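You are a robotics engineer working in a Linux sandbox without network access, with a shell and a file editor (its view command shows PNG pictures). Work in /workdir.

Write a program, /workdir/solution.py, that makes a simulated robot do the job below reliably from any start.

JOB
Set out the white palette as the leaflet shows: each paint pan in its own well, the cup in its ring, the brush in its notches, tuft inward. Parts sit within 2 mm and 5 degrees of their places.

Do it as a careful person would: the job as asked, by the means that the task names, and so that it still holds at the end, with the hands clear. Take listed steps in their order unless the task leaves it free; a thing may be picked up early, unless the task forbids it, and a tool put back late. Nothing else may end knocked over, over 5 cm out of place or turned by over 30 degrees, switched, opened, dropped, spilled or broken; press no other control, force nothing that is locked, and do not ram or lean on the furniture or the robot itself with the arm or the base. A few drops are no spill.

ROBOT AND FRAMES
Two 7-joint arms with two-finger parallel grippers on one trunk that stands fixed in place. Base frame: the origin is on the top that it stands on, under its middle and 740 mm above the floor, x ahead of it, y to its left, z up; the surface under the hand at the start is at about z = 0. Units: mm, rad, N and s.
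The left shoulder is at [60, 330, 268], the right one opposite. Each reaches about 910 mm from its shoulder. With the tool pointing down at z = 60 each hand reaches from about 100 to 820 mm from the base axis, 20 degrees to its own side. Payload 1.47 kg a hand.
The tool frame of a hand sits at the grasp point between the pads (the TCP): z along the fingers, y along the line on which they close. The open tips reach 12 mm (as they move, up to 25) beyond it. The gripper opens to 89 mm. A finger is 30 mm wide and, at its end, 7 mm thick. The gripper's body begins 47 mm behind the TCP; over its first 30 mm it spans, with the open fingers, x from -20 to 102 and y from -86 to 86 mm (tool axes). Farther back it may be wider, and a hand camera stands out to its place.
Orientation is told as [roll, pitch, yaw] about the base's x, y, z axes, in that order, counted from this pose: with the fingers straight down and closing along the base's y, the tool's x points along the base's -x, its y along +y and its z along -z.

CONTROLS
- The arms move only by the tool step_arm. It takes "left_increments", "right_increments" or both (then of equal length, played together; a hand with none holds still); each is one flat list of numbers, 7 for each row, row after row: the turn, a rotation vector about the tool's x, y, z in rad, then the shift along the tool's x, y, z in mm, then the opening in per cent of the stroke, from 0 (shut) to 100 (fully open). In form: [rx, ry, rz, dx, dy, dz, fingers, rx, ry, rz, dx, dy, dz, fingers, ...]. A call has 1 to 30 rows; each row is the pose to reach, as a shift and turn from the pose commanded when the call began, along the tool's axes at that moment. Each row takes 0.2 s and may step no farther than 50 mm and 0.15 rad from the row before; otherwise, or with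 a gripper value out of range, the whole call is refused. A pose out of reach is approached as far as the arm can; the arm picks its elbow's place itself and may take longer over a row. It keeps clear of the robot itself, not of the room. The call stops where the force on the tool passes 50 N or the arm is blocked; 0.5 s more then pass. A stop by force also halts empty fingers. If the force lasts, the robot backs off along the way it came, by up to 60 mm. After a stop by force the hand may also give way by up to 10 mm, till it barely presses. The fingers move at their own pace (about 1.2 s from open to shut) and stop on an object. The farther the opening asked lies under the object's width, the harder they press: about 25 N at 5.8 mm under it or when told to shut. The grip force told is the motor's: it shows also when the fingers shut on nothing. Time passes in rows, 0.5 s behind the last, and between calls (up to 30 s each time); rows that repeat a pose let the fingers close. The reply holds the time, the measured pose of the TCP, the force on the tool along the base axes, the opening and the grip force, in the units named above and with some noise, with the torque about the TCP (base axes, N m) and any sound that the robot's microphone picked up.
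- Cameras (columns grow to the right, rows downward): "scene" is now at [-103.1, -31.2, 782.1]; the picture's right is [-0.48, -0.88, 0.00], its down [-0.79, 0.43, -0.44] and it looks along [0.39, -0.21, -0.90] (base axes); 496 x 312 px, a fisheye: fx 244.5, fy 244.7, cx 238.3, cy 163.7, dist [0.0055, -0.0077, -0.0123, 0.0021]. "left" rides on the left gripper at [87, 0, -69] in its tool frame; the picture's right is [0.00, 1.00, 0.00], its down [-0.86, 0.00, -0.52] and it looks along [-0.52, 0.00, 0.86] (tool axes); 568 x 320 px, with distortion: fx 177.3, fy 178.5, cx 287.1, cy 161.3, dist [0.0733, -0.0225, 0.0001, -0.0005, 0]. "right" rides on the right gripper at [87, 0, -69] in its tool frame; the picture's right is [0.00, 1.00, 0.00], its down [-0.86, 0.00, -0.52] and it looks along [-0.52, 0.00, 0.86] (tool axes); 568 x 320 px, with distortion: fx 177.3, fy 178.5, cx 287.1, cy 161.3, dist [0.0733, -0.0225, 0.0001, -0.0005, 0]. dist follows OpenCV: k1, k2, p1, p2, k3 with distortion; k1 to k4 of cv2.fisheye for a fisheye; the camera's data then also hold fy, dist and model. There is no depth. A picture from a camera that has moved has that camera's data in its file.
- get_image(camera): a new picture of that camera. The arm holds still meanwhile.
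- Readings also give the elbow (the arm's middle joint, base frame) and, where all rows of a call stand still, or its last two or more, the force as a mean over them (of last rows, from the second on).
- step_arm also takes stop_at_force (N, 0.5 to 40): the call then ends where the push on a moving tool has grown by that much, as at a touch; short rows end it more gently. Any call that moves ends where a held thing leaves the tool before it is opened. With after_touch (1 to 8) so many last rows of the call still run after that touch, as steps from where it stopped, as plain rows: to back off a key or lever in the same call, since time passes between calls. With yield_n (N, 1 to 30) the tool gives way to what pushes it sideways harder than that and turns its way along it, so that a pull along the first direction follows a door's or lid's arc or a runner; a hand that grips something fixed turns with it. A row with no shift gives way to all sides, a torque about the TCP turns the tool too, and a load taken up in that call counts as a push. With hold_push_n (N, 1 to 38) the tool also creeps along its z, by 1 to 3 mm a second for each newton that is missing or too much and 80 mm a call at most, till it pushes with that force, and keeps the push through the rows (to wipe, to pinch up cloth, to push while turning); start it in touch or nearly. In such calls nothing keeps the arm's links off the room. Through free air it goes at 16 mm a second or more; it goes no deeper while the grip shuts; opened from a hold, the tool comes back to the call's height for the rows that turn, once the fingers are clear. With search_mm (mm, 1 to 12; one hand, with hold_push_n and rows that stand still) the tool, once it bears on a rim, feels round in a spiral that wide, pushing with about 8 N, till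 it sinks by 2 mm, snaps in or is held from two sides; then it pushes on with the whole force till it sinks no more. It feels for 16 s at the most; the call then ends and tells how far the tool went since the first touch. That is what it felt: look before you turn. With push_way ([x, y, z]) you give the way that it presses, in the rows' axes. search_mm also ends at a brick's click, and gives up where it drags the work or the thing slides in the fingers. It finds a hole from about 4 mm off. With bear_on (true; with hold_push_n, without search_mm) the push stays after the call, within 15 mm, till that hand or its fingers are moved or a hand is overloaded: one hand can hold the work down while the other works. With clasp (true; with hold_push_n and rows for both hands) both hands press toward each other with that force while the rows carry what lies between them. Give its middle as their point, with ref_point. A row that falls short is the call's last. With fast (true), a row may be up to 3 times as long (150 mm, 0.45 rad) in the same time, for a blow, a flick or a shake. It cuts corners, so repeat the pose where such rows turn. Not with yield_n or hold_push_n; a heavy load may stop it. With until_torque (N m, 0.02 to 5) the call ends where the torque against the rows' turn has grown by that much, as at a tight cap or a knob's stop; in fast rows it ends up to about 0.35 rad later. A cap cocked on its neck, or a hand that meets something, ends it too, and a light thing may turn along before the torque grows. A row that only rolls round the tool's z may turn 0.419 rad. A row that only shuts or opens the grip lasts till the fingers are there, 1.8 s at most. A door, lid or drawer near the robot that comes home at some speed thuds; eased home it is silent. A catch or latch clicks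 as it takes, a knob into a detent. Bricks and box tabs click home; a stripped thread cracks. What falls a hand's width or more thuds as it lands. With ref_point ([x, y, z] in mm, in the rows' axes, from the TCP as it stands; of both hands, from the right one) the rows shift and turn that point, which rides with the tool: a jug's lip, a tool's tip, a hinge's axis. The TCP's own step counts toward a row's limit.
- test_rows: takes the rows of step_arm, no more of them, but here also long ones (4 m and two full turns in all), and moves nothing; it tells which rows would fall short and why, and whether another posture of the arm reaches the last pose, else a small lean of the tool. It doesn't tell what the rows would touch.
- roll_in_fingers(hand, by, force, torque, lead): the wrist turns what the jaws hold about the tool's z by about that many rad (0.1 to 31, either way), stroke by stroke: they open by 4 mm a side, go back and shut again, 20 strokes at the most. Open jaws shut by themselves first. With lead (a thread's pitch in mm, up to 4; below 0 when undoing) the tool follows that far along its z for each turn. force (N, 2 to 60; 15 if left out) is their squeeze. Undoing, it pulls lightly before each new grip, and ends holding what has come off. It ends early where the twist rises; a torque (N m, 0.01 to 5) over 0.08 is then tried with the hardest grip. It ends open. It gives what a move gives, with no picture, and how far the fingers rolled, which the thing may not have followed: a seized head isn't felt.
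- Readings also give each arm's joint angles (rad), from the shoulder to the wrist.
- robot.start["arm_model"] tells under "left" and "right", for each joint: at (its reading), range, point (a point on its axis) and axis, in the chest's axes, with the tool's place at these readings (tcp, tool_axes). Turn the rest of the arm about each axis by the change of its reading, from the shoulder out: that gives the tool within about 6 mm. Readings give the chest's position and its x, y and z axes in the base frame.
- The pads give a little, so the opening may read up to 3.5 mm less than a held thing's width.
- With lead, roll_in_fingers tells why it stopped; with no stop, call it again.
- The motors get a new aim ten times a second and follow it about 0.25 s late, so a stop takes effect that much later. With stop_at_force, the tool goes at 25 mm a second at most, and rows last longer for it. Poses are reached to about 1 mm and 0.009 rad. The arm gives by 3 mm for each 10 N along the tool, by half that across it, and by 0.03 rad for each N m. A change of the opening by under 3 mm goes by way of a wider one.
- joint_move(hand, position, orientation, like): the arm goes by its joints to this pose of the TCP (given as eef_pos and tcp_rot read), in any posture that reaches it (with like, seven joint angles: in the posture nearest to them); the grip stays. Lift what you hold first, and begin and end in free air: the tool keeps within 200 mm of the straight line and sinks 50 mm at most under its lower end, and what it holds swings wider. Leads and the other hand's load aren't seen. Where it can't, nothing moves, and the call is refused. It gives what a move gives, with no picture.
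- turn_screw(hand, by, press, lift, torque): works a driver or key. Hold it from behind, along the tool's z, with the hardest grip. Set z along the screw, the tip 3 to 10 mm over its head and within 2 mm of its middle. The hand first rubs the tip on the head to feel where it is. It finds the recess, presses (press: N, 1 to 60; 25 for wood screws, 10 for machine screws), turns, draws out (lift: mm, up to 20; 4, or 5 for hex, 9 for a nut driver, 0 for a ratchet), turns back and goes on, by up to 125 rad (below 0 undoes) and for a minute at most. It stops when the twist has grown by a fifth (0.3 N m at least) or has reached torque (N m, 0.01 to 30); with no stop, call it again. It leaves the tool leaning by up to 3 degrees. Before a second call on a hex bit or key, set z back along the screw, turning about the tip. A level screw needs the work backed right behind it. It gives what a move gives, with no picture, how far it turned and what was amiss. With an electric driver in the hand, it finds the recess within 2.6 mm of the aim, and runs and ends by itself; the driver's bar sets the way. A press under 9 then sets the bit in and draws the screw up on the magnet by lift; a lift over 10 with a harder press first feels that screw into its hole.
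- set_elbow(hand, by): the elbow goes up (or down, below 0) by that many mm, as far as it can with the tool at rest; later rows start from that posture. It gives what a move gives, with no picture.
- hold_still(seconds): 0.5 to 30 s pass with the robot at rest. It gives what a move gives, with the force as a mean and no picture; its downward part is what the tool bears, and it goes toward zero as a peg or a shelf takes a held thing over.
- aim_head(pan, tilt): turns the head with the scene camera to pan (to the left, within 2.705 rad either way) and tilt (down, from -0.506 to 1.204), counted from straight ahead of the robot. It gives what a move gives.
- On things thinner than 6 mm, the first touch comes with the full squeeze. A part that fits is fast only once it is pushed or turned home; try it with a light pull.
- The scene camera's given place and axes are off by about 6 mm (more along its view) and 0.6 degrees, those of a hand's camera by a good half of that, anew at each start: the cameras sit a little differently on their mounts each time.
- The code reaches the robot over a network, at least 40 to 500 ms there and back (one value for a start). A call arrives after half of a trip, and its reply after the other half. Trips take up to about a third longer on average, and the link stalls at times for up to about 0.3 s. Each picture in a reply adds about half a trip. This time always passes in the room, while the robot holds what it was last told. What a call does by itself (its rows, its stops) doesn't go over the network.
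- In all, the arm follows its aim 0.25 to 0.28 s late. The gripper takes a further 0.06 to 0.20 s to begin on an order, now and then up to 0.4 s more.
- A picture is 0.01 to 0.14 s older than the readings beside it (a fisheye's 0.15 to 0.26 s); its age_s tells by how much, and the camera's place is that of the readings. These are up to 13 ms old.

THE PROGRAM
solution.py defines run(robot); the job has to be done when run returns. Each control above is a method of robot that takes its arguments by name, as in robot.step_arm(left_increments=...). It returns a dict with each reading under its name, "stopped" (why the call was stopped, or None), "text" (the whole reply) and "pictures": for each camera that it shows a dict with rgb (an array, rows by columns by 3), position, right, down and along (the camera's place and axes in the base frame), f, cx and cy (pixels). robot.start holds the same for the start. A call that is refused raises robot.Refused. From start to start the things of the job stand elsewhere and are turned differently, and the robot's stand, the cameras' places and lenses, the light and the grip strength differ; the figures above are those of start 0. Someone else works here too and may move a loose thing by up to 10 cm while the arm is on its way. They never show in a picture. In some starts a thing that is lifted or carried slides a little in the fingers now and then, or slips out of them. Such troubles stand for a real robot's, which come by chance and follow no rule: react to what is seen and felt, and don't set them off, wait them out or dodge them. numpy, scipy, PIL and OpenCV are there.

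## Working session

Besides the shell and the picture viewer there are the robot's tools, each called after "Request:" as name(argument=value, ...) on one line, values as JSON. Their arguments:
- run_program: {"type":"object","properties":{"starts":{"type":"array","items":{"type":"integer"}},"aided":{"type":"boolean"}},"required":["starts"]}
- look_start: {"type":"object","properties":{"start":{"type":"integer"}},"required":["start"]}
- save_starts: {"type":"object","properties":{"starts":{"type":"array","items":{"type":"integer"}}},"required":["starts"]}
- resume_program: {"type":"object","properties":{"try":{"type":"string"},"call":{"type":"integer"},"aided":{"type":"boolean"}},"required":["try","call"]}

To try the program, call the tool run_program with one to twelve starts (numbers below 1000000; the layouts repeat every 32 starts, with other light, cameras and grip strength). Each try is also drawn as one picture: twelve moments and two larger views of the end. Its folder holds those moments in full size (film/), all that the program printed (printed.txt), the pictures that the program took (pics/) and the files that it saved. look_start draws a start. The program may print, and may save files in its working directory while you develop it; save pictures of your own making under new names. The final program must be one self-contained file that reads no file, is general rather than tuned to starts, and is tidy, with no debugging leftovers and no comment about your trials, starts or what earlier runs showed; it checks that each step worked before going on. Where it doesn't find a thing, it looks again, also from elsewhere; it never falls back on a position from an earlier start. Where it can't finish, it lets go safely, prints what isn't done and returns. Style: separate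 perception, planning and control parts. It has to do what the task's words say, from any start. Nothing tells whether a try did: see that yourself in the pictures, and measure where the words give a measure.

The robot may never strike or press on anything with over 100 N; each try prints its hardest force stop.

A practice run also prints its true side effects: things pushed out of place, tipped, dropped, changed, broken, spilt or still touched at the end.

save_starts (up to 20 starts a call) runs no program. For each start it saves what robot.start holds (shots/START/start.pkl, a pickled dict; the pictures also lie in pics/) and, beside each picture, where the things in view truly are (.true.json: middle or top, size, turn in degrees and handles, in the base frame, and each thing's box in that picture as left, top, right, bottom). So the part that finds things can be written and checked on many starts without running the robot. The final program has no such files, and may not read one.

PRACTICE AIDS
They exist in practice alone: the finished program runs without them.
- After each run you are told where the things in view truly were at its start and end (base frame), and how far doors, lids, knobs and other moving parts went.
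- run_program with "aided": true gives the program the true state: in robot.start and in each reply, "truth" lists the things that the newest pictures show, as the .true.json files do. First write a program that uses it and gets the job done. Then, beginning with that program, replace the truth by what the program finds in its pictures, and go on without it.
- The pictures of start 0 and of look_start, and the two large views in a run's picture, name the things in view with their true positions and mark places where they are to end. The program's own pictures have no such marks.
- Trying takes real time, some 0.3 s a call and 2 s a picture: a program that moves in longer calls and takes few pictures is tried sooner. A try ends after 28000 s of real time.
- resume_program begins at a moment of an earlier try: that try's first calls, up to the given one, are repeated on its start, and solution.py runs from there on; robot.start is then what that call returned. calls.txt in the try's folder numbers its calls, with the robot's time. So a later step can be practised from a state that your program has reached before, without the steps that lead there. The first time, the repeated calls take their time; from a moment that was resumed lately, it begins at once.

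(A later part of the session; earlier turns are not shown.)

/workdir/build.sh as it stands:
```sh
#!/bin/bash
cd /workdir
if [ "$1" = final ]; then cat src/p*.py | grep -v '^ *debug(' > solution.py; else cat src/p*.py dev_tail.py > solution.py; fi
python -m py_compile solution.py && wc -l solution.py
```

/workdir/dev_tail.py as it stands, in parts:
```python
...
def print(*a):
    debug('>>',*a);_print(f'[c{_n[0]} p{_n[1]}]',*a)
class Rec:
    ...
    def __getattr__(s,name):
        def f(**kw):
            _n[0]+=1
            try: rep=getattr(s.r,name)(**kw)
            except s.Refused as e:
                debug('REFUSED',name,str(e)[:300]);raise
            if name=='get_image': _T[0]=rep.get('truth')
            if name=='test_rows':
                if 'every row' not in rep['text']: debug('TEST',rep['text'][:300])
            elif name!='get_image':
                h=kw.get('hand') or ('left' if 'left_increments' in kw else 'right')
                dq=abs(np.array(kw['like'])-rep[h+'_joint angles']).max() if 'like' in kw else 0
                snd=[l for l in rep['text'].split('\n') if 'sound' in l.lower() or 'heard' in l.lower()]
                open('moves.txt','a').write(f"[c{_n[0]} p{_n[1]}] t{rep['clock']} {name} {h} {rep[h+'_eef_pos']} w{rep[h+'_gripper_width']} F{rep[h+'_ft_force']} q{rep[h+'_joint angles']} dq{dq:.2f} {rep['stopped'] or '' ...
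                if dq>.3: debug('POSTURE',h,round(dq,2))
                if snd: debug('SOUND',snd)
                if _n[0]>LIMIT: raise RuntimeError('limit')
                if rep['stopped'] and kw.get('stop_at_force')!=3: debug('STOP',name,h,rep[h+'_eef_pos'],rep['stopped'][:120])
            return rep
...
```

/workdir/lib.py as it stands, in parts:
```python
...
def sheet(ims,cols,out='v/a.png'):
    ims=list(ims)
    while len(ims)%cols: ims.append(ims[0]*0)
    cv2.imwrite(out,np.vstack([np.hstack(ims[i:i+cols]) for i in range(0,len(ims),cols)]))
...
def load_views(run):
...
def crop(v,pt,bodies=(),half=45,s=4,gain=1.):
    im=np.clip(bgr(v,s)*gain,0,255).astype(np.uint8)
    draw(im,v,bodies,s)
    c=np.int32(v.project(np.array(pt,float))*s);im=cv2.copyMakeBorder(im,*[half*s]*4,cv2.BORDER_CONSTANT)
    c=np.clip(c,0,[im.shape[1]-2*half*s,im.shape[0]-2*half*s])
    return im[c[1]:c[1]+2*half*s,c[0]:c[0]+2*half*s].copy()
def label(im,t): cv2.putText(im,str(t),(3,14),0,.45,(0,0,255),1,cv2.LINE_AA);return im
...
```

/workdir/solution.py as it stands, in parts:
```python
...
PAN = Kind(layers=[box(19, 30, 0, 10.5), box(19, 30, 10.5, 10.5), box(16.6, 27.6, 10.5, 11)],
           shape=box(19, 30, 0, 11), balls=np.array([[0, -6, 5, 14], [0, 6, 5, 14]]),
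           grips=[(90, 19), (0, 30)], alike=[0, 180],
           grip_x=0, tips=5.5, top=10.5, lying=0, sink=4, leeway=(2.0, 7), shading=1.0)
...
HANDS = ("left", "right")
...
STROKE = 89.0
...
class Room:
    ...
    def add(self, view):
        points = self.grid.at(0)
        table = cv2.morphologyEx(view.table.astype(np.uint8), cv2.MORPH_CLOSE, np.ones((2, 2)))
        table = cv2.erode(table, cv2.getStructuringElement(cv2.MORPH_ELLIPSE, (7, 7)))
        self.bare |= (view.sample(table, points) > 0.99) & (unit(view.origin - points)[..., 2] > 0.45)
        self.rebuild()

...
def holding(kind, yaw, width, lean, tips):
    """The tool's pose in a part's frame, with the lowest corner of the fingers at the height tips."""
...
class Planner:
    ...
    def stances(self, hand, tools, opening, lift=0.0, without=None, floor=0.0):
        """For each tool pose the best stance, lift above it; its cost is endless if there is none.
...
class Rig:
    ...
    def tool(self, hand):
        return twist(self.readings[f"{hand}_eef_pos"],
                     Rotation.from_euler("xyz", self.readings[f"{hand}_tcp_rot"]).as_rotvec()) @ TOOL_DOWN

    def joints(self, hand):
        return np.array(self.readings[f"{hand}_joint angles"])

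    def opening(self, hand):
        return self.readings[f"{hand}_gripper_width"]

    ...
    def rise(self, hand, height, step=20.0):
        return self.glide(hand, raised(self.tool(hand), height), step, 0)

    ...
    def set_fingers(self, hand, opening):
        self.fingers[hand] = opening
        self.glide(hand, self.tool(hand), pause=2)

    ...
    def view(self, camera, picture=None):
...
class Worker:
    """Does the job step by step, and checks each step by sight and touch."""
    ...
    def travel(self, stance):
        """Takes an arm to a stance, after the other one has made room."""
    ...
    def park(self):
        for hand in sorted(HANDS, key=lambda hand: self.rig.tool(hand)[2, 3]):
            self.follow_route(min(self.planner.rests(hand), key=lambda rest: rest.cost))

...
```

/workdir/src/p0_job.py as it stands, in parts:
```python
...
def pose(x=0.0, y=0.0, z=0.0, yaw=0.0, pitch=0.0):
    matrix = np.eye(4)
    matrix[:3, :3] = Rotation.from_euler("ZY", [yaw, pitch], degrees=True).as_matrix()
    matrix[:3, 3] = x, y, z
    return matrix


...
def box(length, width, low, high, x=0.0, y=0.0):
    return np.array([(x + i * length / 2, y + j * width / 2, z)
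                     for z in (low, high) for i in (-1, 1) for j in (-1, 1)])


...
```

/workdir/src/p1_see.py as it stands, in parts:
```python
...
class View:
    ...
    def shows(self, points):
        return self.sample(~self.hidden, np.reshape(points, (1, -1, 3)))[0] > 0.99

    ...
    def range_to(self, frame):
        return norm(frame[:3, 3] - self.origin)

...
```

Request:
run_program(starts=[1,2,4,5], aided=true)

```text
start 1: the program ran to its end; ended at 866 s after 404 calls; force stops 0; side effects: none; picture: runs/011_start1/film.png
truly, at the start (base frame, mm): watercolour palette middle [244.0, 27.0, 15.0], turned 179.0 degrees; yellow paint pan middle [140.0, 218.0, 6.0], turned -106.0 degrees; orange paint pan middle [259.0, 162.0, 6.0], turned 179.0 degrees; red paint pan middle [249.0, -226.0, 6.0], turned 147.0 degrees; pink paint pan middle [140.0, 286.0, 6.0], turned 168.0 degrees; purple paint pan middle [289.0, -127.0, 6.0], turned 9.0 degrees; blue paint pan middle [120.0, -203.0, 6.0], turned 121.0 degrees; teal paint pan middle [371.0, -266.0, 6.0], turned 135.0 degrees; green paint pan middle [193.0, -112.0, 6.0], turned -121.0 degrees; beige paint pan middle [257.0, 366.0, 6.0], turned 159.0 degrees; brown paint pan middle [240.0, 276.0, 6.0], turned -107.0 degrees; grey paint pan middle [363.0, 250.0, 6.0], turned -151.0 degrees; black paint pan middle [436.0, -188.0, 6.0], turned -129.0 degrees; small water cup middle [322.0, 382.0, 17.0], turned -94.0 degrees; watercolour brush middle [347.0, -149.0, 15.0], turned 0.0 degrees; palette leaflet middle [555.0, 69.0, 133.0], turned -79.0 degrees
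truly, at the end (base frame, mm): watercolour palette middle [244.0, 27.0, 15.0], turned 179.0 degrees; yellow paint pan middle [356.0, 25.0, 18.0], turned -1.0 degrees; orange paint pan middle [323.0, 25.0, 18.0], turned -1.0 degrees; red paint pan middle [291.0, 26.0, 18.0], turned -1.0 degrees; pink paint pan middle [140.0, 286.0, 6.0], turned 168.0 degrees; purple paint pan middle [225.0, 27.0, 18.0], turned -1.0 degrees; blue paint pan middle [192.0, 28.0, 18.0], turned -1.0 degrees; teal paint pan middle [357.0, 76.0, 18.0], turned -1.0 degrees; green paint pan middle [324.0, 76.0, 18.0], turned 179.0 degrees; beige paint pan middle [291.0, 76.0, 18.0], turned 179.0 degrees; brown paint pan middle [259.0, 76.0, 18.0], turned -1.0 degrees; grey paint pan middle [225.0, 77.0, 18.0], turned 179.0 degrees; black paint pan middle [192.0, 77.0, 18.0], turned 179.0 degrees; small water cup middle [142.0, 56.0, 33.0], turned -157.0 degrees; watercolour brush middle [286.0, -26.0, 28.0], turned 89.0 degrees; easel mast middle [360.0, -380.0, 6.0], turned 0.0 degrees
[c84 p26] orange: it is no longer there
[c132 p34] pink: joint_move was refused: it found no way there; nothing moved
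[c134 p34] pink: joint_move was refused: it found no way there; nothing moved
[c136 p34] pink: joint_move was refused: it found no way there; nothing moved
[c140 p34] pink: joint_move was refused: it found no way there; nothing moved
[c144 p34] pink: joint_move was refused: it found no way there; nothing moved
[c144 p34] pink: it cannot be reached where it seems to be
[c146 p35] pink: it cannot be reached where it seems to be
[c372 p71] pink: joint_move was refused: it found no way there; nothing moved
[c374 p71] pink: joint_move was refused: it found no way there; nothing moved
[c376 p71] pink: joint_move was refused: it found no way there; nothing moved
[c381 p71] pink: joint_move was refused: it found no way there; nothing moved
[c385 p71] pink: joint_move was refused: it found no way there; nothing moved
[c385 p71] pink: it cannot be reached where it seems to be
[c387 p72] pink: it cannot be reached where it seems to be
[c404 p78] Not in place: pink
[c404 p78] palette [244.9  26.3] 179.0 cpu 159 clock 866.0

start 2: the program ran to its end; ended at 1553 s after 751 calls; force stops 0; side effects: wp green is still touched; picture: runs/011_start2/film.png
truly, at the start (base frame, mm): watercolour palette middle [181.0, 549.0, 15.0], turned 79.0 degrees; yellow paint pan middle [355.0, 580.0, 6.0], turned 118.0 degrees; orange paint pan middle [338.0, 812.0, 6.0], turned 82.0 degrees; red paint pan middle [115.0, 217.0, 6.0], turned -69.0 degrees; pink paint pan middle [260.0, 858.0, 6.0], turned 38.0 degrees; purple paint pan middle [199.0, 146.0, 6.0], turned 56.0 degrees; blue paint pan middle [250.0, 354.0, 6.0], turned 24.0 degrees; teal paint pan middle [338.0, 64.0, 6.0], turned 77.0 degrees; green paint pan middle [305.0, 329.0, 6.0], turned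 -88.0 degrees; beige paint pan middle [473.0, 743.0, 6.0], turned -90.0 degrees; brown paint pan middle [379.0, 413.0, 6.0], turned 115.0 degrees; grey paint pan middle [377.0, 652.0, 6.0], turned -120.0 degrees; black paint pan middle [311.0, 147.0, 6.0], turned -74.0 degrees; small water cup middle [227.0, 747.0, 17.0], turned 149.0 degrees; watercolour brush middle [416.0, 248.0, 15.0], turned 4.0 degrees; easel mast middle [360.0, 20.0, 6.0], turned 0.0 degrees
truly, at the end (base frame, mm): watercolour palette middle [181.0, 549.0, 15.0], turned 79.0 degrees; yellow paint pan middle [160.0, 439.0, 18.0], turned -101.0 degrees; orange paint pan middle [166.0, 471.0, 18.0], turned 79.0 degrees; red paint pan middle [89.0, 302.0, 6.0], turned -79.0 degrees; pink paint pan middle [178.0, 536.0, 18.0], turned -101.0 degrees; teal paint pan middle [208.0, 429.0, 18.0], turned -101.0 degrees; green paint pan middle [215.0, 462.0, 72.0], turned 79.0 degrees; brown paint pan middle [379.0, 413.0, 6.0], turned 115.0 degrees; black paint pan middle [311.0, 147.0, 6.0], turned -74.0 degrees; watercolour brush middle [416.0, 248.0, 15.0], turned 4.0 degrees; brush rest middle [416.0, 234.0, 9.0], turned -86.0 degrees; easel leaflet middle [549.0, -350.0, 133.0], turned -90.0 degrees; palette leaflet middle [570.0, 488.0, 133.0], turned -96.0 degrees; easel back frame middle [305.0, -352.0, 25.0], turned -90.0 degrees; easel leg middle [354.0, -90.0, 6.0], turned 3.0 degrees
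[c117 p27] red: the fingers did not close on it
[c121 p28] red: it is no longer there
[c223 p53] red: it was not found
[c326 p78] red: it was not found
[c429 p103] red: it was not found
[c532 p128] red: it was not found
[c635 p153] red: it was not found
[c671 p157] purple: it left the fingers
[c751 p168] Traceback (most recent call last):
  File "solution.py", line 1795, in run
    try: _W[0].work()
         ~~~~~~~~~~^^
  File "solution.py", line 1736, in work
    self.persist(name, functools.partial(self.set_out, name), 7)
    ~~~~~~~~~~~~^^^^^^^^^^^^^^^^^^^^^^^^^^^^^^^^^^^^^^^^^^^^^^^^
  File "solution.py", line 1724, in persist
    step()
    ~~~~^^
  File "solution.py", line 1697, in set_out
    self.seat(grip.take.hand, name)
    ~~~~~~~~~^^^^^^^^^^^^^^^^^^^^^^
  File "solution.py", line 1642, in seat
    seat = self.approach(hand, name)
  File "solution.py", line 1613, in approach
    self.travel(stance)
    ~~~~~~~~~~~^^^^^^^^
  File "solution.py", line 1400, in travel
    self.follow_route(stance)
    ~~~~~~~~~~~~~~~~~^^^^^^^^
  File "solution.py", line 1379, in follow_route
    if not rig.swing(hand, tool, joints):
           ~~~~~~~~~^^^^^^^^^^^^^^^^^^^^
  File "solution.py", line 1331, in swing
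    return self.call("joint_move", hand=hand, position=tool[:3, 3].tolist(),
           ~~~~~~~~~^^^^^^^^^^^^^^^^^^^^^^^^^^^^^^^^^^^^^^^^^^^^^^^^^^^^^^^^
                     orientation=orientation.tolist(), like=joints.tolist())
                     ^^^^^^^^^^^^^^^^^^^^^^^^^^^^^^^^^^^^^^^^^^^^^^^^^^^^^^^
  File "solution.py", line 1286, in call
    self.readings = getattr(self.robot, control)(**arguments)
                    ~~~~~~~~~~~~~~~~~~~~~~~~~~~~^^^^^^^^^^^^^
  File "solution.py", line 1776, in f
    if _n[0]>LIMIT: raise RuntimeError('limit')
                    ^^^^^^^^^^^^^^^^^^^^^^^^^^^
RuntimeError: limit

[c751 p168] palette [180.7 548.9] 78.8 cpu 245 clock 1548.4

start 4: the program ran to its end; ended at 1028 s after 609 calls; force stops 0; side effects: none; picture: runs/011_start4/film.png
truly, at the start (base frame, mm): watercolour palette middle [286.0, -4.0, 15.0], turned -90.0 degrees; yellow paint pan middle [151.0, 287.0, 6.0], turned 13.0 degrees; orange paint pan middle [294.0, 170.0, 6.0], turned 68.0 degrees; red paint pan middle [420.0, 31.0, 6.0], turned 158.0 degrees; pink paint pan middle [307.0, 290.0, 6.0], turned 18.0 degrees; purple paint pan middle [300.0, -279.0, 6.0], turned -6.0 degrees; blue paint pan middle [502.0, -264.0, 6.0], turned -108.0 degrees; teal paint pan middle [109.0, -72.0, 6.0], turned 9.0 degrees; green paint pan middle [178.0, -170.0, 6.0], turned -96.0 degrees; beige paint pan middle [398.0, 199.0, 6.0], turned 125.0 degrees; brown paint pan middle [160.0, -105.0, 6.0], turned -145.0 degrees; grey paint pan middle [138.0, 29.0, 6.0], turned 47.0 degrees; black paint pan middle [232.0, -364.0, 6.0], turned -64.0 degrees; small water cup middle [68.0, 160.0, 17.0], turned 66.0 degrees; watercolour brush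 middle [383.0, -196.0, 15.0], turned 1.0 degrees; palette leaflet middle [554.0, 43.0, 133.0], turned -92.0 degrees
truly, at the end (base frame, mm): watercolour palette middle [286.0, -4.0, 15.0], turned -90.0 degrees; yellow paint pan middle [151.0, 287.0, 6.0], turned 13.0 degrees; orange paint pan middle [285.0, 75.0, 18.0], turned 90.0 degrees; red paint pan middle [285.0, 42.0, 18.0], turned 90.0 degrees; pink paint pan middle [285.0, 9.0, 18.0], turned 90.0 degrees; purple paint pan middle [286.0, -23.0, 18.0], turned -90.0 degrees; blue paint pan middle [285.0, -57.0, 18.0], turned -90.0 degrees; teal paint pan middle [235.0, 108.0, 18.0], turned 90.0 degrees; green paint pan middle [235.0, 75.0, 18.0], turned -90.0 degrees; beige paint pan middle [235.0, 42.0, 18.0], turned -90.0 degrees; brown paint pan middle [235.0, 9.0, 18.0], turned -90.0 degrees; grey paint pan middle [235.0, -24.0, 18.0], turned -90.0 degrees; black paint pan middle [236.0, -56.0, 18.0], turned -90.0 degrees; small water cup middle [258.0, -107.0, 33.0], turned 8.0 degrees; watercolour brush middle [337.0, 40.0, 28.0], turned 180.0 degrees; brush rest middle [383.0, -211.0, 9.0], turned -89.0 degrees
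[c57 p22] yellow: joint_move was refused: it found no way there; nothing moved
[c59 p22] yellow: joint_move was refused: it found no way there; nothing moved
[c62 p22] yellow: joint_move was refused: it found no way there; nothing moved
[c67 p22] yellow: joint_move was refused: it found no way there; nothing moved
[c73 p22] yellow: joint_move was refused: it found no way there; nothing moved
[c76 p22] yellow: joint_move was refused: it found no way there; nothing moved
[c80 p22] yellow: joint_move was refused: it found no way there; nothing moved
[c189 p37] teal: no free way was found
[c284 p50] grey: it left the fingers
[c297 p53] grey: it left the fingers
[c353 p71] grey: it was not found
[c363 p73] grey: it is no longer there
[c373 p76] grey: it is not where it was
[c376 p77] grey: it is no longer there
[c388 p80] grey: it is not where it was
[c423 p84] cup: no free way was found
[c424 p84] cup: no free way was found
[c425 p84] cup: no free way was found
[c426 p84] cup: no free way was found
[c427 p84] cup: no free way was found
[c510 p99] yellow: joint_move was refused: it found no way there; nothing moved
[c513 p99] yellow: joint_move was refused: it found no way there; nothing moved
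[c515 p99] yellow: joint_move was refused: it found no way there; nothing moved
[c519 p99] yellow: joint_move was refused: it found no way there; nothing moved
[c524 p99] yellow: joint_move was refused: it found no way there; nothing moved
[c527 p99] yellow: joint_move was refused: it found no way there; nothing moved
[c531 p99] yellow: joint_move was refused: it found no way there; nothing moved
[c541 p100] grey: the fingers did not close on it
[c550 p101] grey: the fingers did not close on it
[c559 p102] grey: the fingers did not close on it
[c568 p103] grey: the fingers did not close on it
[c577 p104] grey: the fingers did not close on it
[c586 p105] grey: the fingers did not close on it
[c595 p106] grey: the fingers did not close on it
[c609 p109] Not in place: yellow, grey
[c609 p109] palette [284.7  -4.1] -90.0 cpu 158 clock 1028.3

start 5: the program ran to its end; ended at 695 s after 419 calls; force stops 0; side effects: none; picture: runs/011_start5/film.png
truly, at the start (base frame, mm): watercolour palette middle [183.0, 91.0, 15.0], turned 84.0 degrees; yellow paint pan middle [370.0, 371.0, 6.0], turned 110.0 degrees; orange paint pan middle [189.0, 492.0, 6.0], turned 170.0 degrees; red paint pan middle [147.0, -265.0, 6.0], turned -23.0 degrees; pink paint pan middle [358.0, 495.0, 6.0], turned -11.0 degrees; purple paint pan middle [300.0, -291.0, 6.0], turned 162.0 degrees; blue paint pan middle [116.0, -90.0, 6.0], turned 158.0 degrees; teal paint pan middle [410.0, -135.0, 6.0], turned 98.0 degrees; green paint pan middle [174.0, -115.0, 6.0], turned -86.0 degrees; beige paint pan middle [331.0, 270.0, 6.0], turned -78.0 degrees; brown paint pan middle [348.0, 157.0, 6.0], turned -93.0 degrees; grey paint pan middle [332.0, 43.0, 6.0], turned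 16.0 degrees; black paint pan middle [401.0, -257.0, 6.0], turned -101.0 degrees; small water cup middle [38.0, 205.0, 17.0], turned 21.0 degrees; watercolour brush middle [343.0, -81.0, 15.0], turned -12.0 degrees; palette leaflet middle [567.0, 148.0, 133.0], turned -87.0 degrees
truly, at the end (base frame, mm): watercolour palette middle [183.0, 91.0, 15.0], turned 84.0 degrees; yellow paint pan middle [171.0, -20.0, 18.0], turned 85.0 degrees; orange paint pan middle [174.0, 13.0, 18.0], turned 84.0 degrees; red paint pan middle [147.0, -265.0, 6.0], turned -23.0 degrees; pink paint pan middle [181.0, 79.0, 18.0], turned -96.0 degrees; purple paint pan middle [184.0, 111.0, 18.0], turned -96.0 degrees; blue paint pan middle [189.0, 144.0, 18.0], turned -96.0 degrees; teal paint pan middle [220.0, -25.0, 18.0], turned -96.0 degrees; green paint pan middle [224.0, 8.0, 18.0], turned -96.0 degrees; beige paint pan middle [227.0, 40.0, 18.0], turned -96.0 degrees; brown paint pan middle [231.0, 73.0, 18.0], turned -96.0 degrees; grey paint pan middle [234.0, 105.0, 18.0], turned 84.0 degrees; black paint pan middle [238.0, 139.0, 18.0], turned 84.0 degrees; small water cup middle [221.0, 190.0, 33.0], turned 15.0 degrees; watercolour brush middle [126.0, 55.0, 28.0], turned -6.0 degrees; easel mast middle [360.0, -380.0, 6.0], turned 0.0 degrees
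[c95 p28] red: joint_move was refused: it found no way there; nothing moved
[c101 p28] red: joint_move was refused: it found no way there; nothing moved
[c105 p28] red: joint_move was refused: it found no way there; nothing moved
[c107 p28] red: joint_move was refused: it found no way there; nothing moved
[c112 p28] red: joint_move was refused: it found no way there; nothing moved
[c115 p28] red: joint_move was refused: it found no way there; nothing moved
[c120 p28] red: joint_move was refused: it found no way there; nothing moved
[c316 p55] cup: joint_move was refused: it found no way there; nothing moved
[c383 p65] red: the fingers did not close on it
[c387 p66] red: the grip is out of reach
[c389 p66] red: joint_move was refused: it found no way there; nothing moved
[c394 p66] red: joint_move was refused: it found no way there; nothing moved
[c398 p66] red: joint_move was refused: it found no way there; nothing moved
[c403 p66] red: joint_move was refused: it found no way there; nothing moved
[c406 p66] red: joint_move was refused: it found no way there; nothing moved
[c419 p69] Not in place: red
[c419 p69] palette [183.   91.2] 84.2 cpu 108 clock 694.7
```

```bash
cd /workdir; python rep.py 011_start1 011_start5 | cut -c1-230
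```

```text
== 011_start1
c54 p22 survey ['left', 'right'] [244.9  26.1] 179.02330816407948   16 []
c54 p22 yellow [141, 218, 0] r w19 l0 | -0.2,-0.5,0. FIT(0.6,,0.3,,0.)
c80 p25 orange [260, 162, 0] r w30 l0
c84 p26 >> orange: it is no longer there
c88 p28 orange [197, 209, 0] r w30 l0 | -0.6,0.2,-0.2 FIT(0.1,,0.5,,0.)
c107 p31 red [248, -226, 0] l w30 l0 | 0.2,-0.5,0.1 FIT(-0.4,,0.4,,0.)
c128 p34 pink [140, 285, 0] r w30 l12
c132 p34 REFUSED joint_move it found no way there; nothing moved
c132 p34 >> pink: joint_move was refused: it found no way there; nothing moved
c132 p34 pink [140, 285, 0] r w30 l45
c134 p34 REFUSED joint_move it found no way there; nothing moved
c134 p34 >> pink: joint_move was refused: it found no way there; nothing moved
c134 p34 pink [140, 285, 0] r w30 l25
c136 p34 REFUSED joint_move it found no way there; nothing moved
c136 p34 >> pink: joint_move was refused: it found no way there; nothing moved
c136 p34 pink [140, 285, 0] l w19 l45
c140 p34 REFUSED joint_move it found no way there; nothing moved
c140 p34 >> pink: joint_move was refused: it found no way there; nothing moved
c140 p34 pink [140, 285, 0] r w30 l55
c144 p34 REFUSED joint_move it found no way there; nothing moved
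c144 p34 >> pink: joint_move was refused: it found no way there; nothing moved
c144 p34 >> pink: it cannot be reached where it seems to be
c146 p35 >> pink: it cannot be reached where it seems to be
c146 p35 purple [288, -127, 0] l w30 l0 | -0.3,0.1,0.1 FIT(-0.9,,-0.2,,0.)
c166 p38 blue [120, -203, 0] l w30 l0 | 0.5,-0.1,0.1 FIT(0.1,,-0.4,,0.)
c185 p41 teal [369, -267, 0] l w30 l0 | 0.5,0.5,0.1 FIT(0.1,,-0.4,,0.)
c207 p44 green [192, -111, 0] l w30 l0 | -0.2,0.1,-0.2 FIT(0.5,,-0.3,,0.)
c225 p47 beige [257, 365, 0] l w30 l12 | -0.6,-0.1,-0.2 FIT(1.1,,0.6,,0.)
c245 p50 brown [240, 276, 0] r w30 l0 | 0.1,-0.,3.1>0.1,0.3,0.1 FIT(-0.7,,0.5,,0.)
c271 p53 grey [363, 249, 0] r w30 l0 | 0.3,-0.1,0.3 FIT(-0.,,,0.5,,0.)
c292 p56 black [436, -189, 0] r w30 l0 | 0.1,0.3,0. FIT(0.,,,0.5,,0.)
c311 p59 cup [323, 382, 0] l w40 l0 | 0.2,0.,1.2>-0.5,0.8,-0.1 FIT(-0.1,,-1.5,,0.)
c334 p62 brush [348, -149, 15] l w9 l0 | 0.5,0.2,0.1 FIT(1.,,,0.3,,0.) yel(0.2,,0.,,,-0.4) ora(0.3,,0.3,,-0.1) red(-0.2,,0.4,,-0.3) pur(0.1,,0.,,,0.) blu(0.1,,0.1,,-1.1) tea(0.1,,-0.,,,-0.3) gre(0.2,,-0.1,,-1.4) bei(1.1,,0.3,,0.1)
c370 p71 pink [140, 286, 0] r w30 l12
c372 p71 REFUSED joint_move it found no way there; nothing moved
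c372 p71 >> pink: joint_move was refused: it found no way there; nothing moved
c372 p71 pink [140, 286, 0] r w30 l45
c374 p71 REFUSED joint_move it found no way there; nothing moved
c374 p71 >> pink: joint_move was refused: it found no way there; nothing moved
c374 p71 pink [140, 286, 0] r w30 l25
c376 p71 REFUSED joint_move it found no way there; nothing moved
c376 p71 >> pink: joint_move was refused: it found no way there; nothing moved
c376 p71 pink [140, 286, 0] l w19 l45
c381 p71 REFUSED joint_move it found no way there; nothing moved
c381 p71 >> pink: joint_move was refused: it found no way there; nothing moved
c381 p71 pink [140, 286, 0] r w30 l55
c385 p71 REFUSED joint_move it found no way there; nothing moved
c385 p71 >> pink: joint_move was refused: it found no way there; nothing moved
c385 p71 >> pink: it cannot be reached where it seems to be
c387 p72 >> pink: it cannot be reached where it seems to be yel(0.2,,0.1,,-0.4) ora(0.3,,0.3,,-0.2) red(-0.1,,0.4,,-0.2) pur(0.1,,-0.,,,0.) blu(0.1,,0.1,,-1.) tea(0.1,,-0.,,,-0.7) gre(0.3,,-0.2,,-1.3) bei(1.1,,0.3,,0.1) bro(-0.3,,
c404 p78 >> Not in place: pink
c404 p78 >> palette [244.9  26.3] 179.0 cpu 159 clock 866.0
== 011_start5
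c52 p22 survey ['left', 'right'] [182.8  91.3] 84.21413914612795   16 []
c52 p22 yellow [369, 372, 0] l w30 l0 | -0.1,-0.,0. FIT(0.5,,-0.3,,0.)
c73 p25 orange [189, 491, 0] l w30 l12 | -0.7,0.1,0.3 FIT(0.4,,-0.1,,0.)
c93 p28 red [146, -266, 0] l w19 l12
c95 p28 REFUSED joint_move it found no way there; nothing moved
c95 p28 >> red: joint_move was refused: it found no way there; nothing moved
c95 p28 red [146, -266, 0] l w30 l25
c101 p28 REFUSED joint_move it found no way there; nothing moved
c101 p28 >> red: joint_move was refused: it found no way there; nothing moved
c101 p28 red [146, -266, 0] l w30 l25
c105 p28 REFUSED joint_move it found no way there; nothing moved
c105 p28 >> red: joint_move was refused: it found no way there; nothing moved
c105 p28 red [146, -266, 0] l w19 l25
c107 p28 REFUSED joint_move it found no way there; nothing moved
c107 p28 >> red: joint_move was refused: it found no way there; nothing moved
c107 p28 red [146, -266, 0] l w30 l35
c112 p28 REFUSED joint_move it found no way there; nothing moved
c112 p28 >> red: joint_move was refused: it found no way there; nothing moved
c112 p28 red [146, -266, 0] l w19 l45
c115 p28 REFUSED joint_move it found no way there; nothing moved
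c115 p28 >> red: joint_move was refused: it found no way there; nothing moved
c115 p28 red [146, -266, 0] r w30 l45
c120 p28 REFUSED joint_move it found no way there; nothing moved
c120 p28 >> red: joint_move was refused: it found no way there; nothing moved
c120 p28 pink [356, 495, 0] l w19 l0 | -0.4,0.4,3.2>-0.,-1.,-0.2 FIT(0.5,,0.2,,0.)
c143 p31 purple [300, -290, 0] l w30 l0 | 0.7,0.6,0.1 FIT(-0.6,,0.3,,0.)
c166 p34 blue [116, -91, 0] r w30 l0 | -0.2,-0.4,-0.1 FIT(0.,,,-0.6,,0.)
c189 p37 teal [408, -136, 0] l w19 l0 | 0.9,0.8,3.3>1.,-0.7,-0.1 FIT(0.4,,0.,,,0.)
c212 p40 green [175, -115, 0] l w30 l0 | 0.4,0.,0.3 FIT(0.4,,-0.5,,0.)
c230 p43 beige [332, 269, 0] r w30 l0 | -0.4,-0.2,2.2>-0.6,0.2,-0.5 FIT(-0.2,,-0.3,,0.)
c255 p46 brown [348, 158, 0] r w30 l0 | -0.5,-0.7,-0. FIT(0.1,,0.1,,-0.)
c273 p49 grey [332, 44, 0] r w30 l0 | -0.4,-0.8,-0.4 FIT(-0.3,,-0.1,,0.)
c291 p52 black [401, -258, 0] r w30 l0 | -0.2,-0.1,3.1>-0.4,-0.1,0.1 FIT(0.9,,-0.4,,0.)
c313 p55 cup [37, 204, 0] r w40 l25
c316 p55 REFUSED joint_move it found no way there; nothing moved
c316 p55 >> cup: joint_move was refused: it found no way there; nothing moved
c317 p55 cup [37, 204, 0] r w40 l35 | -0.6,0.9,1.8>-0.3,0.3,0.6 FIT(-0.6,,-1.3,,0.)
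c339 p58 brush [344, -83, 15] l w9 l0 | 1.1,0.2,0.1 FIT(0.7,,0.,,,0.) yel(0.3,,-0.2,,1.) ora(0.4,,0.1,,0.) pin(0.5,,0.5,,-0.4) pur(-0.3,,0.2,,-0.2) blu(-0.,,,-0.6,,-0.4) tea(0.4,,0.2,,-0.6) gre(0.3,,-0.7,,-0.7) bei(0.,,,-0.6,,1.6)
c372 p64 red [149, -264, 0] l w19 l12
c383 p65 >> red: the fingers did not close on it
c383 p65 red [148, -265, 0] l w19 l12
c387 p66 TEST left hand would fall short: row 1, 2, 3 (row 1: the arm would meet the robot's body; short by 6.0 mm and 0.0 rad; no clear po
c387 p66 >> red: the grip is out of reach
c387 p66 red [147, -265, 0] l w19 l25
c389 p66 REFUSED joint_move it found no way there; nothing moved
c389 p66 >> red: joint_move was refused: it found no way there; nothing moved
c389 p66 red [147, -265, 0] l w30 l25
c394 p66 REFUSED joint_move it found no way there; nothing moved
c394 p66 >> red: joint_move was refused: it found no way there; nothing moved
c394 p66 red [147, -265, 0] l w30 l25
c398 p66 REFUSED joint_move it found no way there; nothing moved
c398 p66 >> red: joint_move was refused: it found no way there; nothing moved
c398 p66 red [147, -265, 0] l w30 l35
c403 p66 REFUSED joint_move it found no way there; nothing moved
c403 p66 >> red: joint_move was refused: it found no way there; nothing moved
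c403 p66 red [147, -265, 0] l w19 l45
c406 p66 REFUSED joint_move it found no way there; nothing moved
c406 p66 >> red: joint_move was refused: it found no way there; nothing moved yel(0.2,,-0.1,,0.6) ora(0.2,,0.1,,-0.3) pin(0.4,,0.5,,-0.9) pur(-0.4,,0.2,,-0.5) blu(0.,,,-0.6,,-0.5) tea(0.1,,0.2,,-0.9) gre(0.1,,-0.7,,-1.) bei(-0.3,,
c419 p69 >> Not in place: red
c419 p69 >> palette [183.   91.2] 84.2 cpu 108 clock 694.7
```

```bash
cd /workdir; python rep.py 011_start4 | grep -v "REFUSED\|was refused" | cut -c1-250 | head -60;  python rep.py 011_start2 | cut -c1-200 | head -30
```

```text
== 011_start4
c52 p22 survey ['right', 'left'] [285.   -3.4] -89.86154231487353   14 []
c52 p22 yellow [150, 287, 0] r w19 l45
c57 p22 yellow [150, 287, 0] r w30 l12
c59 p22 yellow [150, 287, 0] r w19 l25
c62 p22 yellow [150, 287, 0] l w19 l45
c67 p22 yellow [150, 287, 0] r w30 l25
c73 p22 yellow [150, 287, 0] r w19 l35
c76 p22 yellow [150, 287, 0] r w19 l55
c80 p22 orange [292, 170, 0] r w19 l0 | -0.,0.5,-0.1 FIT(0.5,,-0.4,,0.)
c99 p25 red [419, 32, 0] r w30 l0 | 0.4,-0.3,4.1>-0.4,0.3,0.2 FIT(0.4,,-0.2,,0.)
c119 p28 pink [307, 289, 0] r w30 l0 | -0.3,0.,3.1>0.9,0.3,-0.1 FIT(0.2,,-0.2,,0.)
c141 p31 purple [299, -278, 0] l w30 l0 | 0.,-0.8,0. FIT(-0.3,,0.5,,0.)
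c165 p34 blue [501, -262, 0] r w30 l0 | 0.,0.,3.2>-0.1,-0.8,-0.3 FIT(0.4,,-0.,,,0.)
c188 p37 teal [109, -72, 0] r w30 l0
c189 p37 >> teal: no free way was found
c189 p37 teal [109, -72, 0] r w30 l0 | -0.7,-0.5,3.8>1.,0.4,-0.1 FIT(0.3,,-0.1,,0.)
c209 p40 green [178, -170, 0] l w30 l0 | -0.1,0.2,3.3>-0.,0.1,-0.1 FIT(-0.2,,-0.2,,0.)
c232 p43 beige [397, 198, 0] r w30 l0 | -0.4,-0.7,-0. FIT(0.3,,0.3,,0.)
c255 p46 brown [160, -105, 0] l w30 l0 | -0.4,-0.3,0.1 FIT(0.6,,-0.2,,0.)
c276 p49 grey [138, 28, 0] l w30 l0
c284 p50 STOP step_arm left [138.4, 31.2, 86.4] stopped in row 4 (left hand): the held thing left the tool; the commanded pose is now the m
c284 p50 >> grey: it left the fingers
c288 p52 grey [137, 33, 0] l w30 l0
c297 p53 STOP joint_move left [235.0, -23.9, 98.6] stopped (left hand): the held thing left the tool; the commanded pose is now the measure
c297 p53 >> grey: it left the fingers
c353 p71 >> grey: it was not found
c357 p72 grey [225, -52, 16] l w30 l0
c363 p73 >> grey: it is no longer there
c367 p75 grey [298, 107, 16] r w19 l0
c373 p76 >> grey: it is not where it was
c373 p76 grey [297, 114, 16] r w30 l0
c376 p77 >> grey: it is no longer there
c381 p79 grey [238, -19, 16] l w30 l0
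c388 p80 >> grey: it is not where it was
c388 p80 black [233, -363, 0] l w30 l12 | -0.7,1.4,4.>-0.8,0.6,3.7 | -0.4,-0.5,3.>-0.4,-0.8,-0.2 FIT(-0.3,,0.1,,0.)
c421 p84 cup [67, 160, 0] r w40 l12
c423 p84 >> cup: no free way was found
c423 p84 cup [67, 160, 0] r w40 l25
c424 p84 >> cup: no free way was found
c424 p84 cup [67, 160, 0] r w40 l25
c425 p84 >> cup: no free way was found
c425 p84 cup [67, 160, 0] r w40 l12
c426 p84 >> cup: no free way was found
c426 p84 cup [67, 160, 0] r w40 l12
c427 p84 >> cup: no free way was found
c427 p84 cup [67, 160, 0] l w40 l25 | 0.6,0.2,1.2>-0.1,-0.2,0.9 FIT(0.,,,-1.7,,0.)
c450 p87 brush [383, -197, 15] l w9 l0 | -0.6,-1.1,4.8>-0.9,0.1,-0.1 FIT(-2.5,,-0.8,,0.) bru(-3.1,,-0.7,,0.5)
c479 p93 brush [336, 43, 28] r w9 l0 | -0.4,0.,0. FIT(-0.4,,-1.,,,0.) ora(0.5,,-0.4,,-1.) red(0.5,,-0.,,,-1.2) pin(0.8,,-0.3,,-0.8) pur(-0.3,,0.6,,-1.3) blu(0.2,,0.2,,-0.2) tea(0.6,,-0.,,,0.5) gre(-0.3,,-0.1,,-0.6) bei(0.1,,-0.5,,1.9) bro(0.4,,-0.1,,
c507 p99 yellow [150, 287, 0] r w30 l12
c510 p99 yellow [150, 287, 0] r w19 l45
c513 p99 yellow [150, 287, 0] r w19 l25
c515 p99 yellow [150, 287, 0] r w30 l25
c519 p99 yellow [150, 287, 0] l w19 l45
c524 p99 yellow [150, 287, 0] l w30 l45
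c527 p99 yellow [150, 287, 0] r w19 l35
c531 p99 grey [236, -26, 16] l w30 l0
c541 p100 >> grey: the fingers did not close on it
c542 p100 grey [236, -27, 16] l w30 l0
c550 p101 >> grey: the fingers did not close on it
== 011_start2
c46 p19 survey ['left'] [180.8 548.9] 79.04153650787757   16 []
c46 p19 yellow [355, 580, 0] l w30 l25 | 0.1,-0.3,4.7>0.4,-0.1,1.4 | 0.8,0.4,1.6>1.,0.2,1.4 |(1.6, 0) -0.5,-0.3,1.5>-0.5,-0.2,1.3 FIT(-0.5,,-0.7,,0.)
c84 p23 orange [338, 812, 0] l w30 l25 | -0.1,-0.3,2.7>-0.4,-0.1,-0.2 FIT(-0.4,,-0.4,,0.)
c107 p26 red [114, 214, 0] l w30 l25
c117 p27 >> red: the fingers did not close on it
c118 p27 red [116, 215, 0] l w30 l25
c121 p28 >> red: it is no longer there
c223 p53 >> red: it was not found
c326 p78 >> red: it was not found
c429 p103 >> red: it was not found
c532 p128 >> red: it was not found
c635 p153 >> red: it was not found
c635 p153 pink [260, 858, 0] l w19 l0 | 0.1,0.,2.6>0.6,-0.7,-0.1 FIT(-0.2,,0.,,,0.)
c656 p156 purple [200, 144, 0] l w30 l0
c671 p157 STOP joint_move left [185.3, 569.2, 97.7] stopped (left hand): the held thing left the tool; the commanded pose is now the measure
c671 p157 >> purple: it left the fingers
c673 p158 purple [169, 567, 16] l w30 l0 | -0.8,-0.7,3.3>-0.6,-0.4,0.1 FIT(0.5,,0.4,,0.)
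c693 p161 blue [251, 354, 0] l w30 l12 | 0.1,0.2,2.7>-0.1,0.2,-0.1 FIT(-0.6,,-0.1,,0.)
c715 p164 teal [336, 64, 0] l w30 l25 | -0.3,-0.4,2.6>0.1,-0.3,-0.2 FIT(-0.2,,-0.4,,-0.)
c740 p167 green [305, 329, 0] l w30 l25
c751 p168 >> Traceback (most recent call last):
 File "solution.py", line 1795, in run   File "solution.py", line 1795, in run
   try: _W[0     try: _W[0].work()
        ~~~~~~~~~~^^          ~~~~~~~~~~^^
 File "solution.py", line 1736, in work   File "solution.py", line 1736, in work
   self.persist(name, functools.partial(self.set_out, name), 7)     self.persist(name, functools.partial(self.set_out, name), 7)
   ~~~~~~~~~~~~^^^^^^^^^^^^^^^^^^^^^^^^^^^^^^^^^^^^^^^^^^^^^^^^     ~~~~~~~~~~~~^^^^^^^^^^^^^^^^^^^^^^^^^^^^^^^^^^^^^^^^^^^^^^^^
 File "solution.py", line 1724, in persist   File "solution.py", line 1724, in persist
   step()     step()
```

```bash
cd /workdir; python - <<'E'
from lib import *
ims=[]
for run,pt,name in(('011_start2',[89,302,6],'red'),('011_start1',[140,286,6],'pink'),('011_start5',[147,-265,6],'red')):
    L=load_views(run);pt=np.array(pt,float)
    c=[(l['v'].range_to(pose(*pt)),i) for i,l in enumerate(L) if l['v'].tool is not None and l['v'].shows(pt+box(60,60,0,0)).all() and (i>27 or run!='011_start2')]
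    c.sort();seen=[]
    for r,i in c:
        if all(norm(L[i]['v'].origin-o)>100 for o in seen) and len(seen)<4:
            seen.append(L[i]['v'].origin);ims.append(label(crop(L[i]['v'],pt,[pt+box(4,4,0,0)],70,3),f'{run} {i} {r:.0f}'))
    while len(ims)%4: ims.append(ims[0]*0)
sheet(ims,4)
E
grep -n "^\[c11[0-9] \|^\[c12[0-1] " runs/011_start2/moves.txt | cut -c1-150; grep "c38[0-7] " runs/011_start5/moves.txt | cut -c1-150;  grep TEST runs/011_start5/debug.txt
```

```text
82:[c110 p26] t218.7 joint_move left [188.0, 263.1, 94.7] w43.8 F[-0.3, -1.7, 0.4] q[0.567, -0.602, -0.159, 2.957, -0.045, 1.199, -0.93] dq0.00  
83:[c111 p26] t220.7 joint_move left [114.3, 213.8, 89.1] w43.8 F[0.1, 0.4, 0.6] q[1.148, -0.634, 0.026, 3.0, -0.009, 1.213, -0.049] dq0.03  
84:[c114 p27] t225.6 step_arm left [116.0, 215.3, 45.5] w43.8 F[0.1, -0.4, -0.1] q[1.129, -0.454, 0.026, 3.053, -0.012, 0.977, -0.052] dq0.00  
85:[c115 p27] t227.2 step_arm left [116.0, 215.7, 35.0] w43.8 F[0.4, -0.2, -0.3] q[1.126, -0.393, 0.028, 3.054, -0.012, 0.918, -0.044] dq0.00  
86:[c116 p27] t229.3 step_arm left [116.0, 215.7, 34.9] w0.1 F[-0.4, 0.1, 0.3] q[1.126, -0.393, 0.028, 3.054, -0.012, 0.918, -0.044] dq0.00  
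87:[c117 p27] t231.6 step_arm left [116.0, 215.7, 34.9] w44.0 F[-0.2, -0.1, 0.1] q[1.126, -0.393, 0.028, 3.054, -0.012, 0.918, -0.044] dq0.00  
88:[c118 p27] t233.7 step_arm left [115.2, 215.4, 89.0] w44.0 F[0.9, 0.0, 0.8] q[1.127, -0.642, 0.033, 3.005, -0.002, 1.215, -0.052] dq0.00  
89:[c119 p27] t235.4 step_arm left [115.2, 215.6, 88.7] w44.0 F[-0.3, 0.7, -0.5] q[1.127, -0.639, 0.031, 3.004, -0.002, 1.215, -0.052] dq0.00  
90:[c120 p27] t236.5 joint_move left [116.0, 214.6, 88.6] w44.0 F[-0.8, 1.0, -0.3] q[1.126, -0.63, 0.031, 3.0, -0.003, 1.211, -0.054] dq0.03  
[c380 p65] t621.8 step_arm left [147.0, -265.8, 74.3] w33.2 F[0.4, -0.2, 0.6] q[1.393, 0.518, 0.009, 1.855, 0.188, 0.597, 2.438] dq0.00  
[c381 p65] t622.6 step_arm left [147.1, -265.9, 74.2] w33.2 F[-0.5, -0.2, -0.2] q[1.393, 0.518, 0.009, 1.855, 0.188, 0.597, 2.438] dq0.00  
[c382 p65] t624.4 step_arm left [147.1, -265.9, 74.2] w0.0 F[0.4, -0.8, -0.6] q[1.393, 0.518, 0.009, 1.855, 0.188, 0.597, 2.438] dq0.00  
[c383 p65] t626.2 step_arm left [147.1, -265.9, 74.2] w32.8 F[0.0, 0.4, -0.8] q[1.393, 0.518, 0.009, 1.855, 0.188, 0.597, 2.438] dq0.00  
[c384 p65] t628.1 step_arm left [147.1, -265.9, 74.2] w32.8 F[0.4, 0.3, 0.2] q[1.393, 0.518, 0.009, 1.855, 0.188, 0.597, 2.438] dq0.00  
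[c385 p65] t629.0 joint_move left [146.8, -266.4, 88.5] w32.8 F[0.0, -1.1, -0.9] q[1.395, 0.494, 0.005, 1.85, 0.183, 0.628, 2.445] dq0.01  
[c387 p66] TEST left hand would fall short: row 1, 2, 3 (row 1: the arm would meet the robot's body; short by 6.0 mm and 0.0 rad; no clear posture reaches the last pose from here; it does with the tool turned by [0.105, 0.244, -0.052] rad about the base axes)
```

View /workdir/v/a.png

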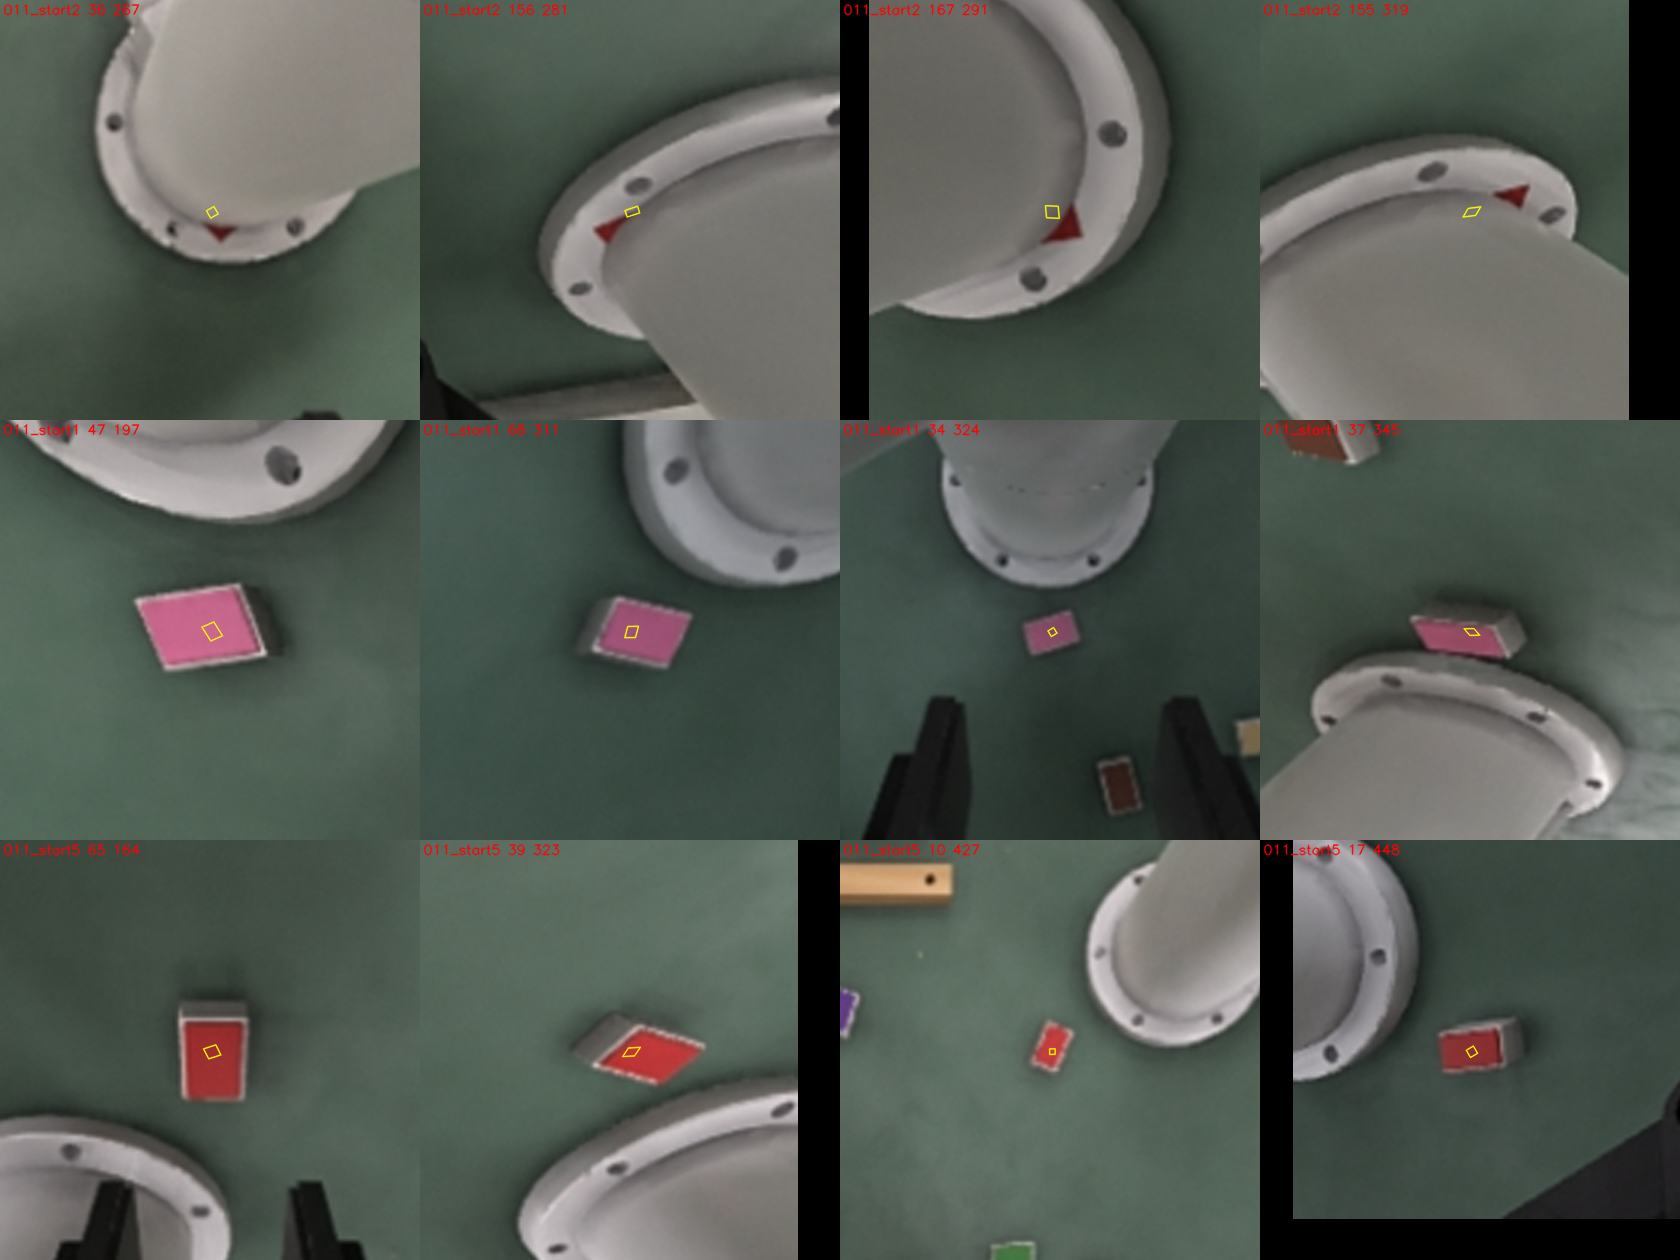

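```bash
cd /workdir; cat > exp2.py <<'E'

import re
def work(self):
    rig,sc,P=self.rig,self.scene,self.planner
    for camera,picture in rig.robot.start["pictures"].items(): sc.room.add(rig.view(camera,picture))
    for hand in HANDS: rig.rise(hand,max(350-rig.tool(hand)[2,3],0),40)
    self.park();out=[]
    global LIMIT;LIMIT=9999
    def probe(h,base,az,psi,lean,w):
        T0=rig.tool(h);rows=[]
        ds=np.r_[230,np.arange(180,67,-4)]
        for d in ds:
            G=pose(*base,az)@pose(d)@holding(PAN,psi,19,lean,4);c=inv(T0)@G
            rows+=[*Rotation.from_matrix(c[:3,:3]).as_rotvec(),*c[:3,3],100*w/STROKE]
        try: t=rig.robot.test_rows(**{h+'_increments':[float(x) for x in rows]})['text']
        except rig.robot.Refused as e: t='REF '+str(e)
        out.append((h,tuple(base),az,psi,lean,w,t,rig.joints('left'),rig.joints('right')))
    for h,base,az,leans,ws in(('right',P.arms['left'].base,-40,(-25,0,12,25,35,45,55,65),(33,)),('right',P.arms['left'].base,-40,(0,45),(60,)),('left',P.arms['left'].base,-40,(0,25,45,-25),(33,))):
      if h=='left': self.park()
      for psi in range(0,360,30 if h=='left' or ws[0]>50 else 15):
        G=pose(*base,az)@pose(280,0,130)@holding(PAN,psi,19,0,4)
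        st=P.stances(h,G[None],33)[0]
        try: self.travel(st)
        except Setback as e: print(psi,e);continue
        for w in ws:
            rig.set_fingers(h,w) if abs(rig.opening(h)-w)>3 else 0
            for lean in leans: probe(h,base,az,psi,lean,w)
      pickle.dump(out,open('probe.pkl','wb'))
Worker.work=work
E
sed -i "s/if 'every row' not in rep\['text'\]: debug/if 'every row' not in rep['text'] and LIMIT<9000: debug/" dev_tail.py
./build.sh; cat exp2.py >> solution.py
```

```text
1798 solution.py
```

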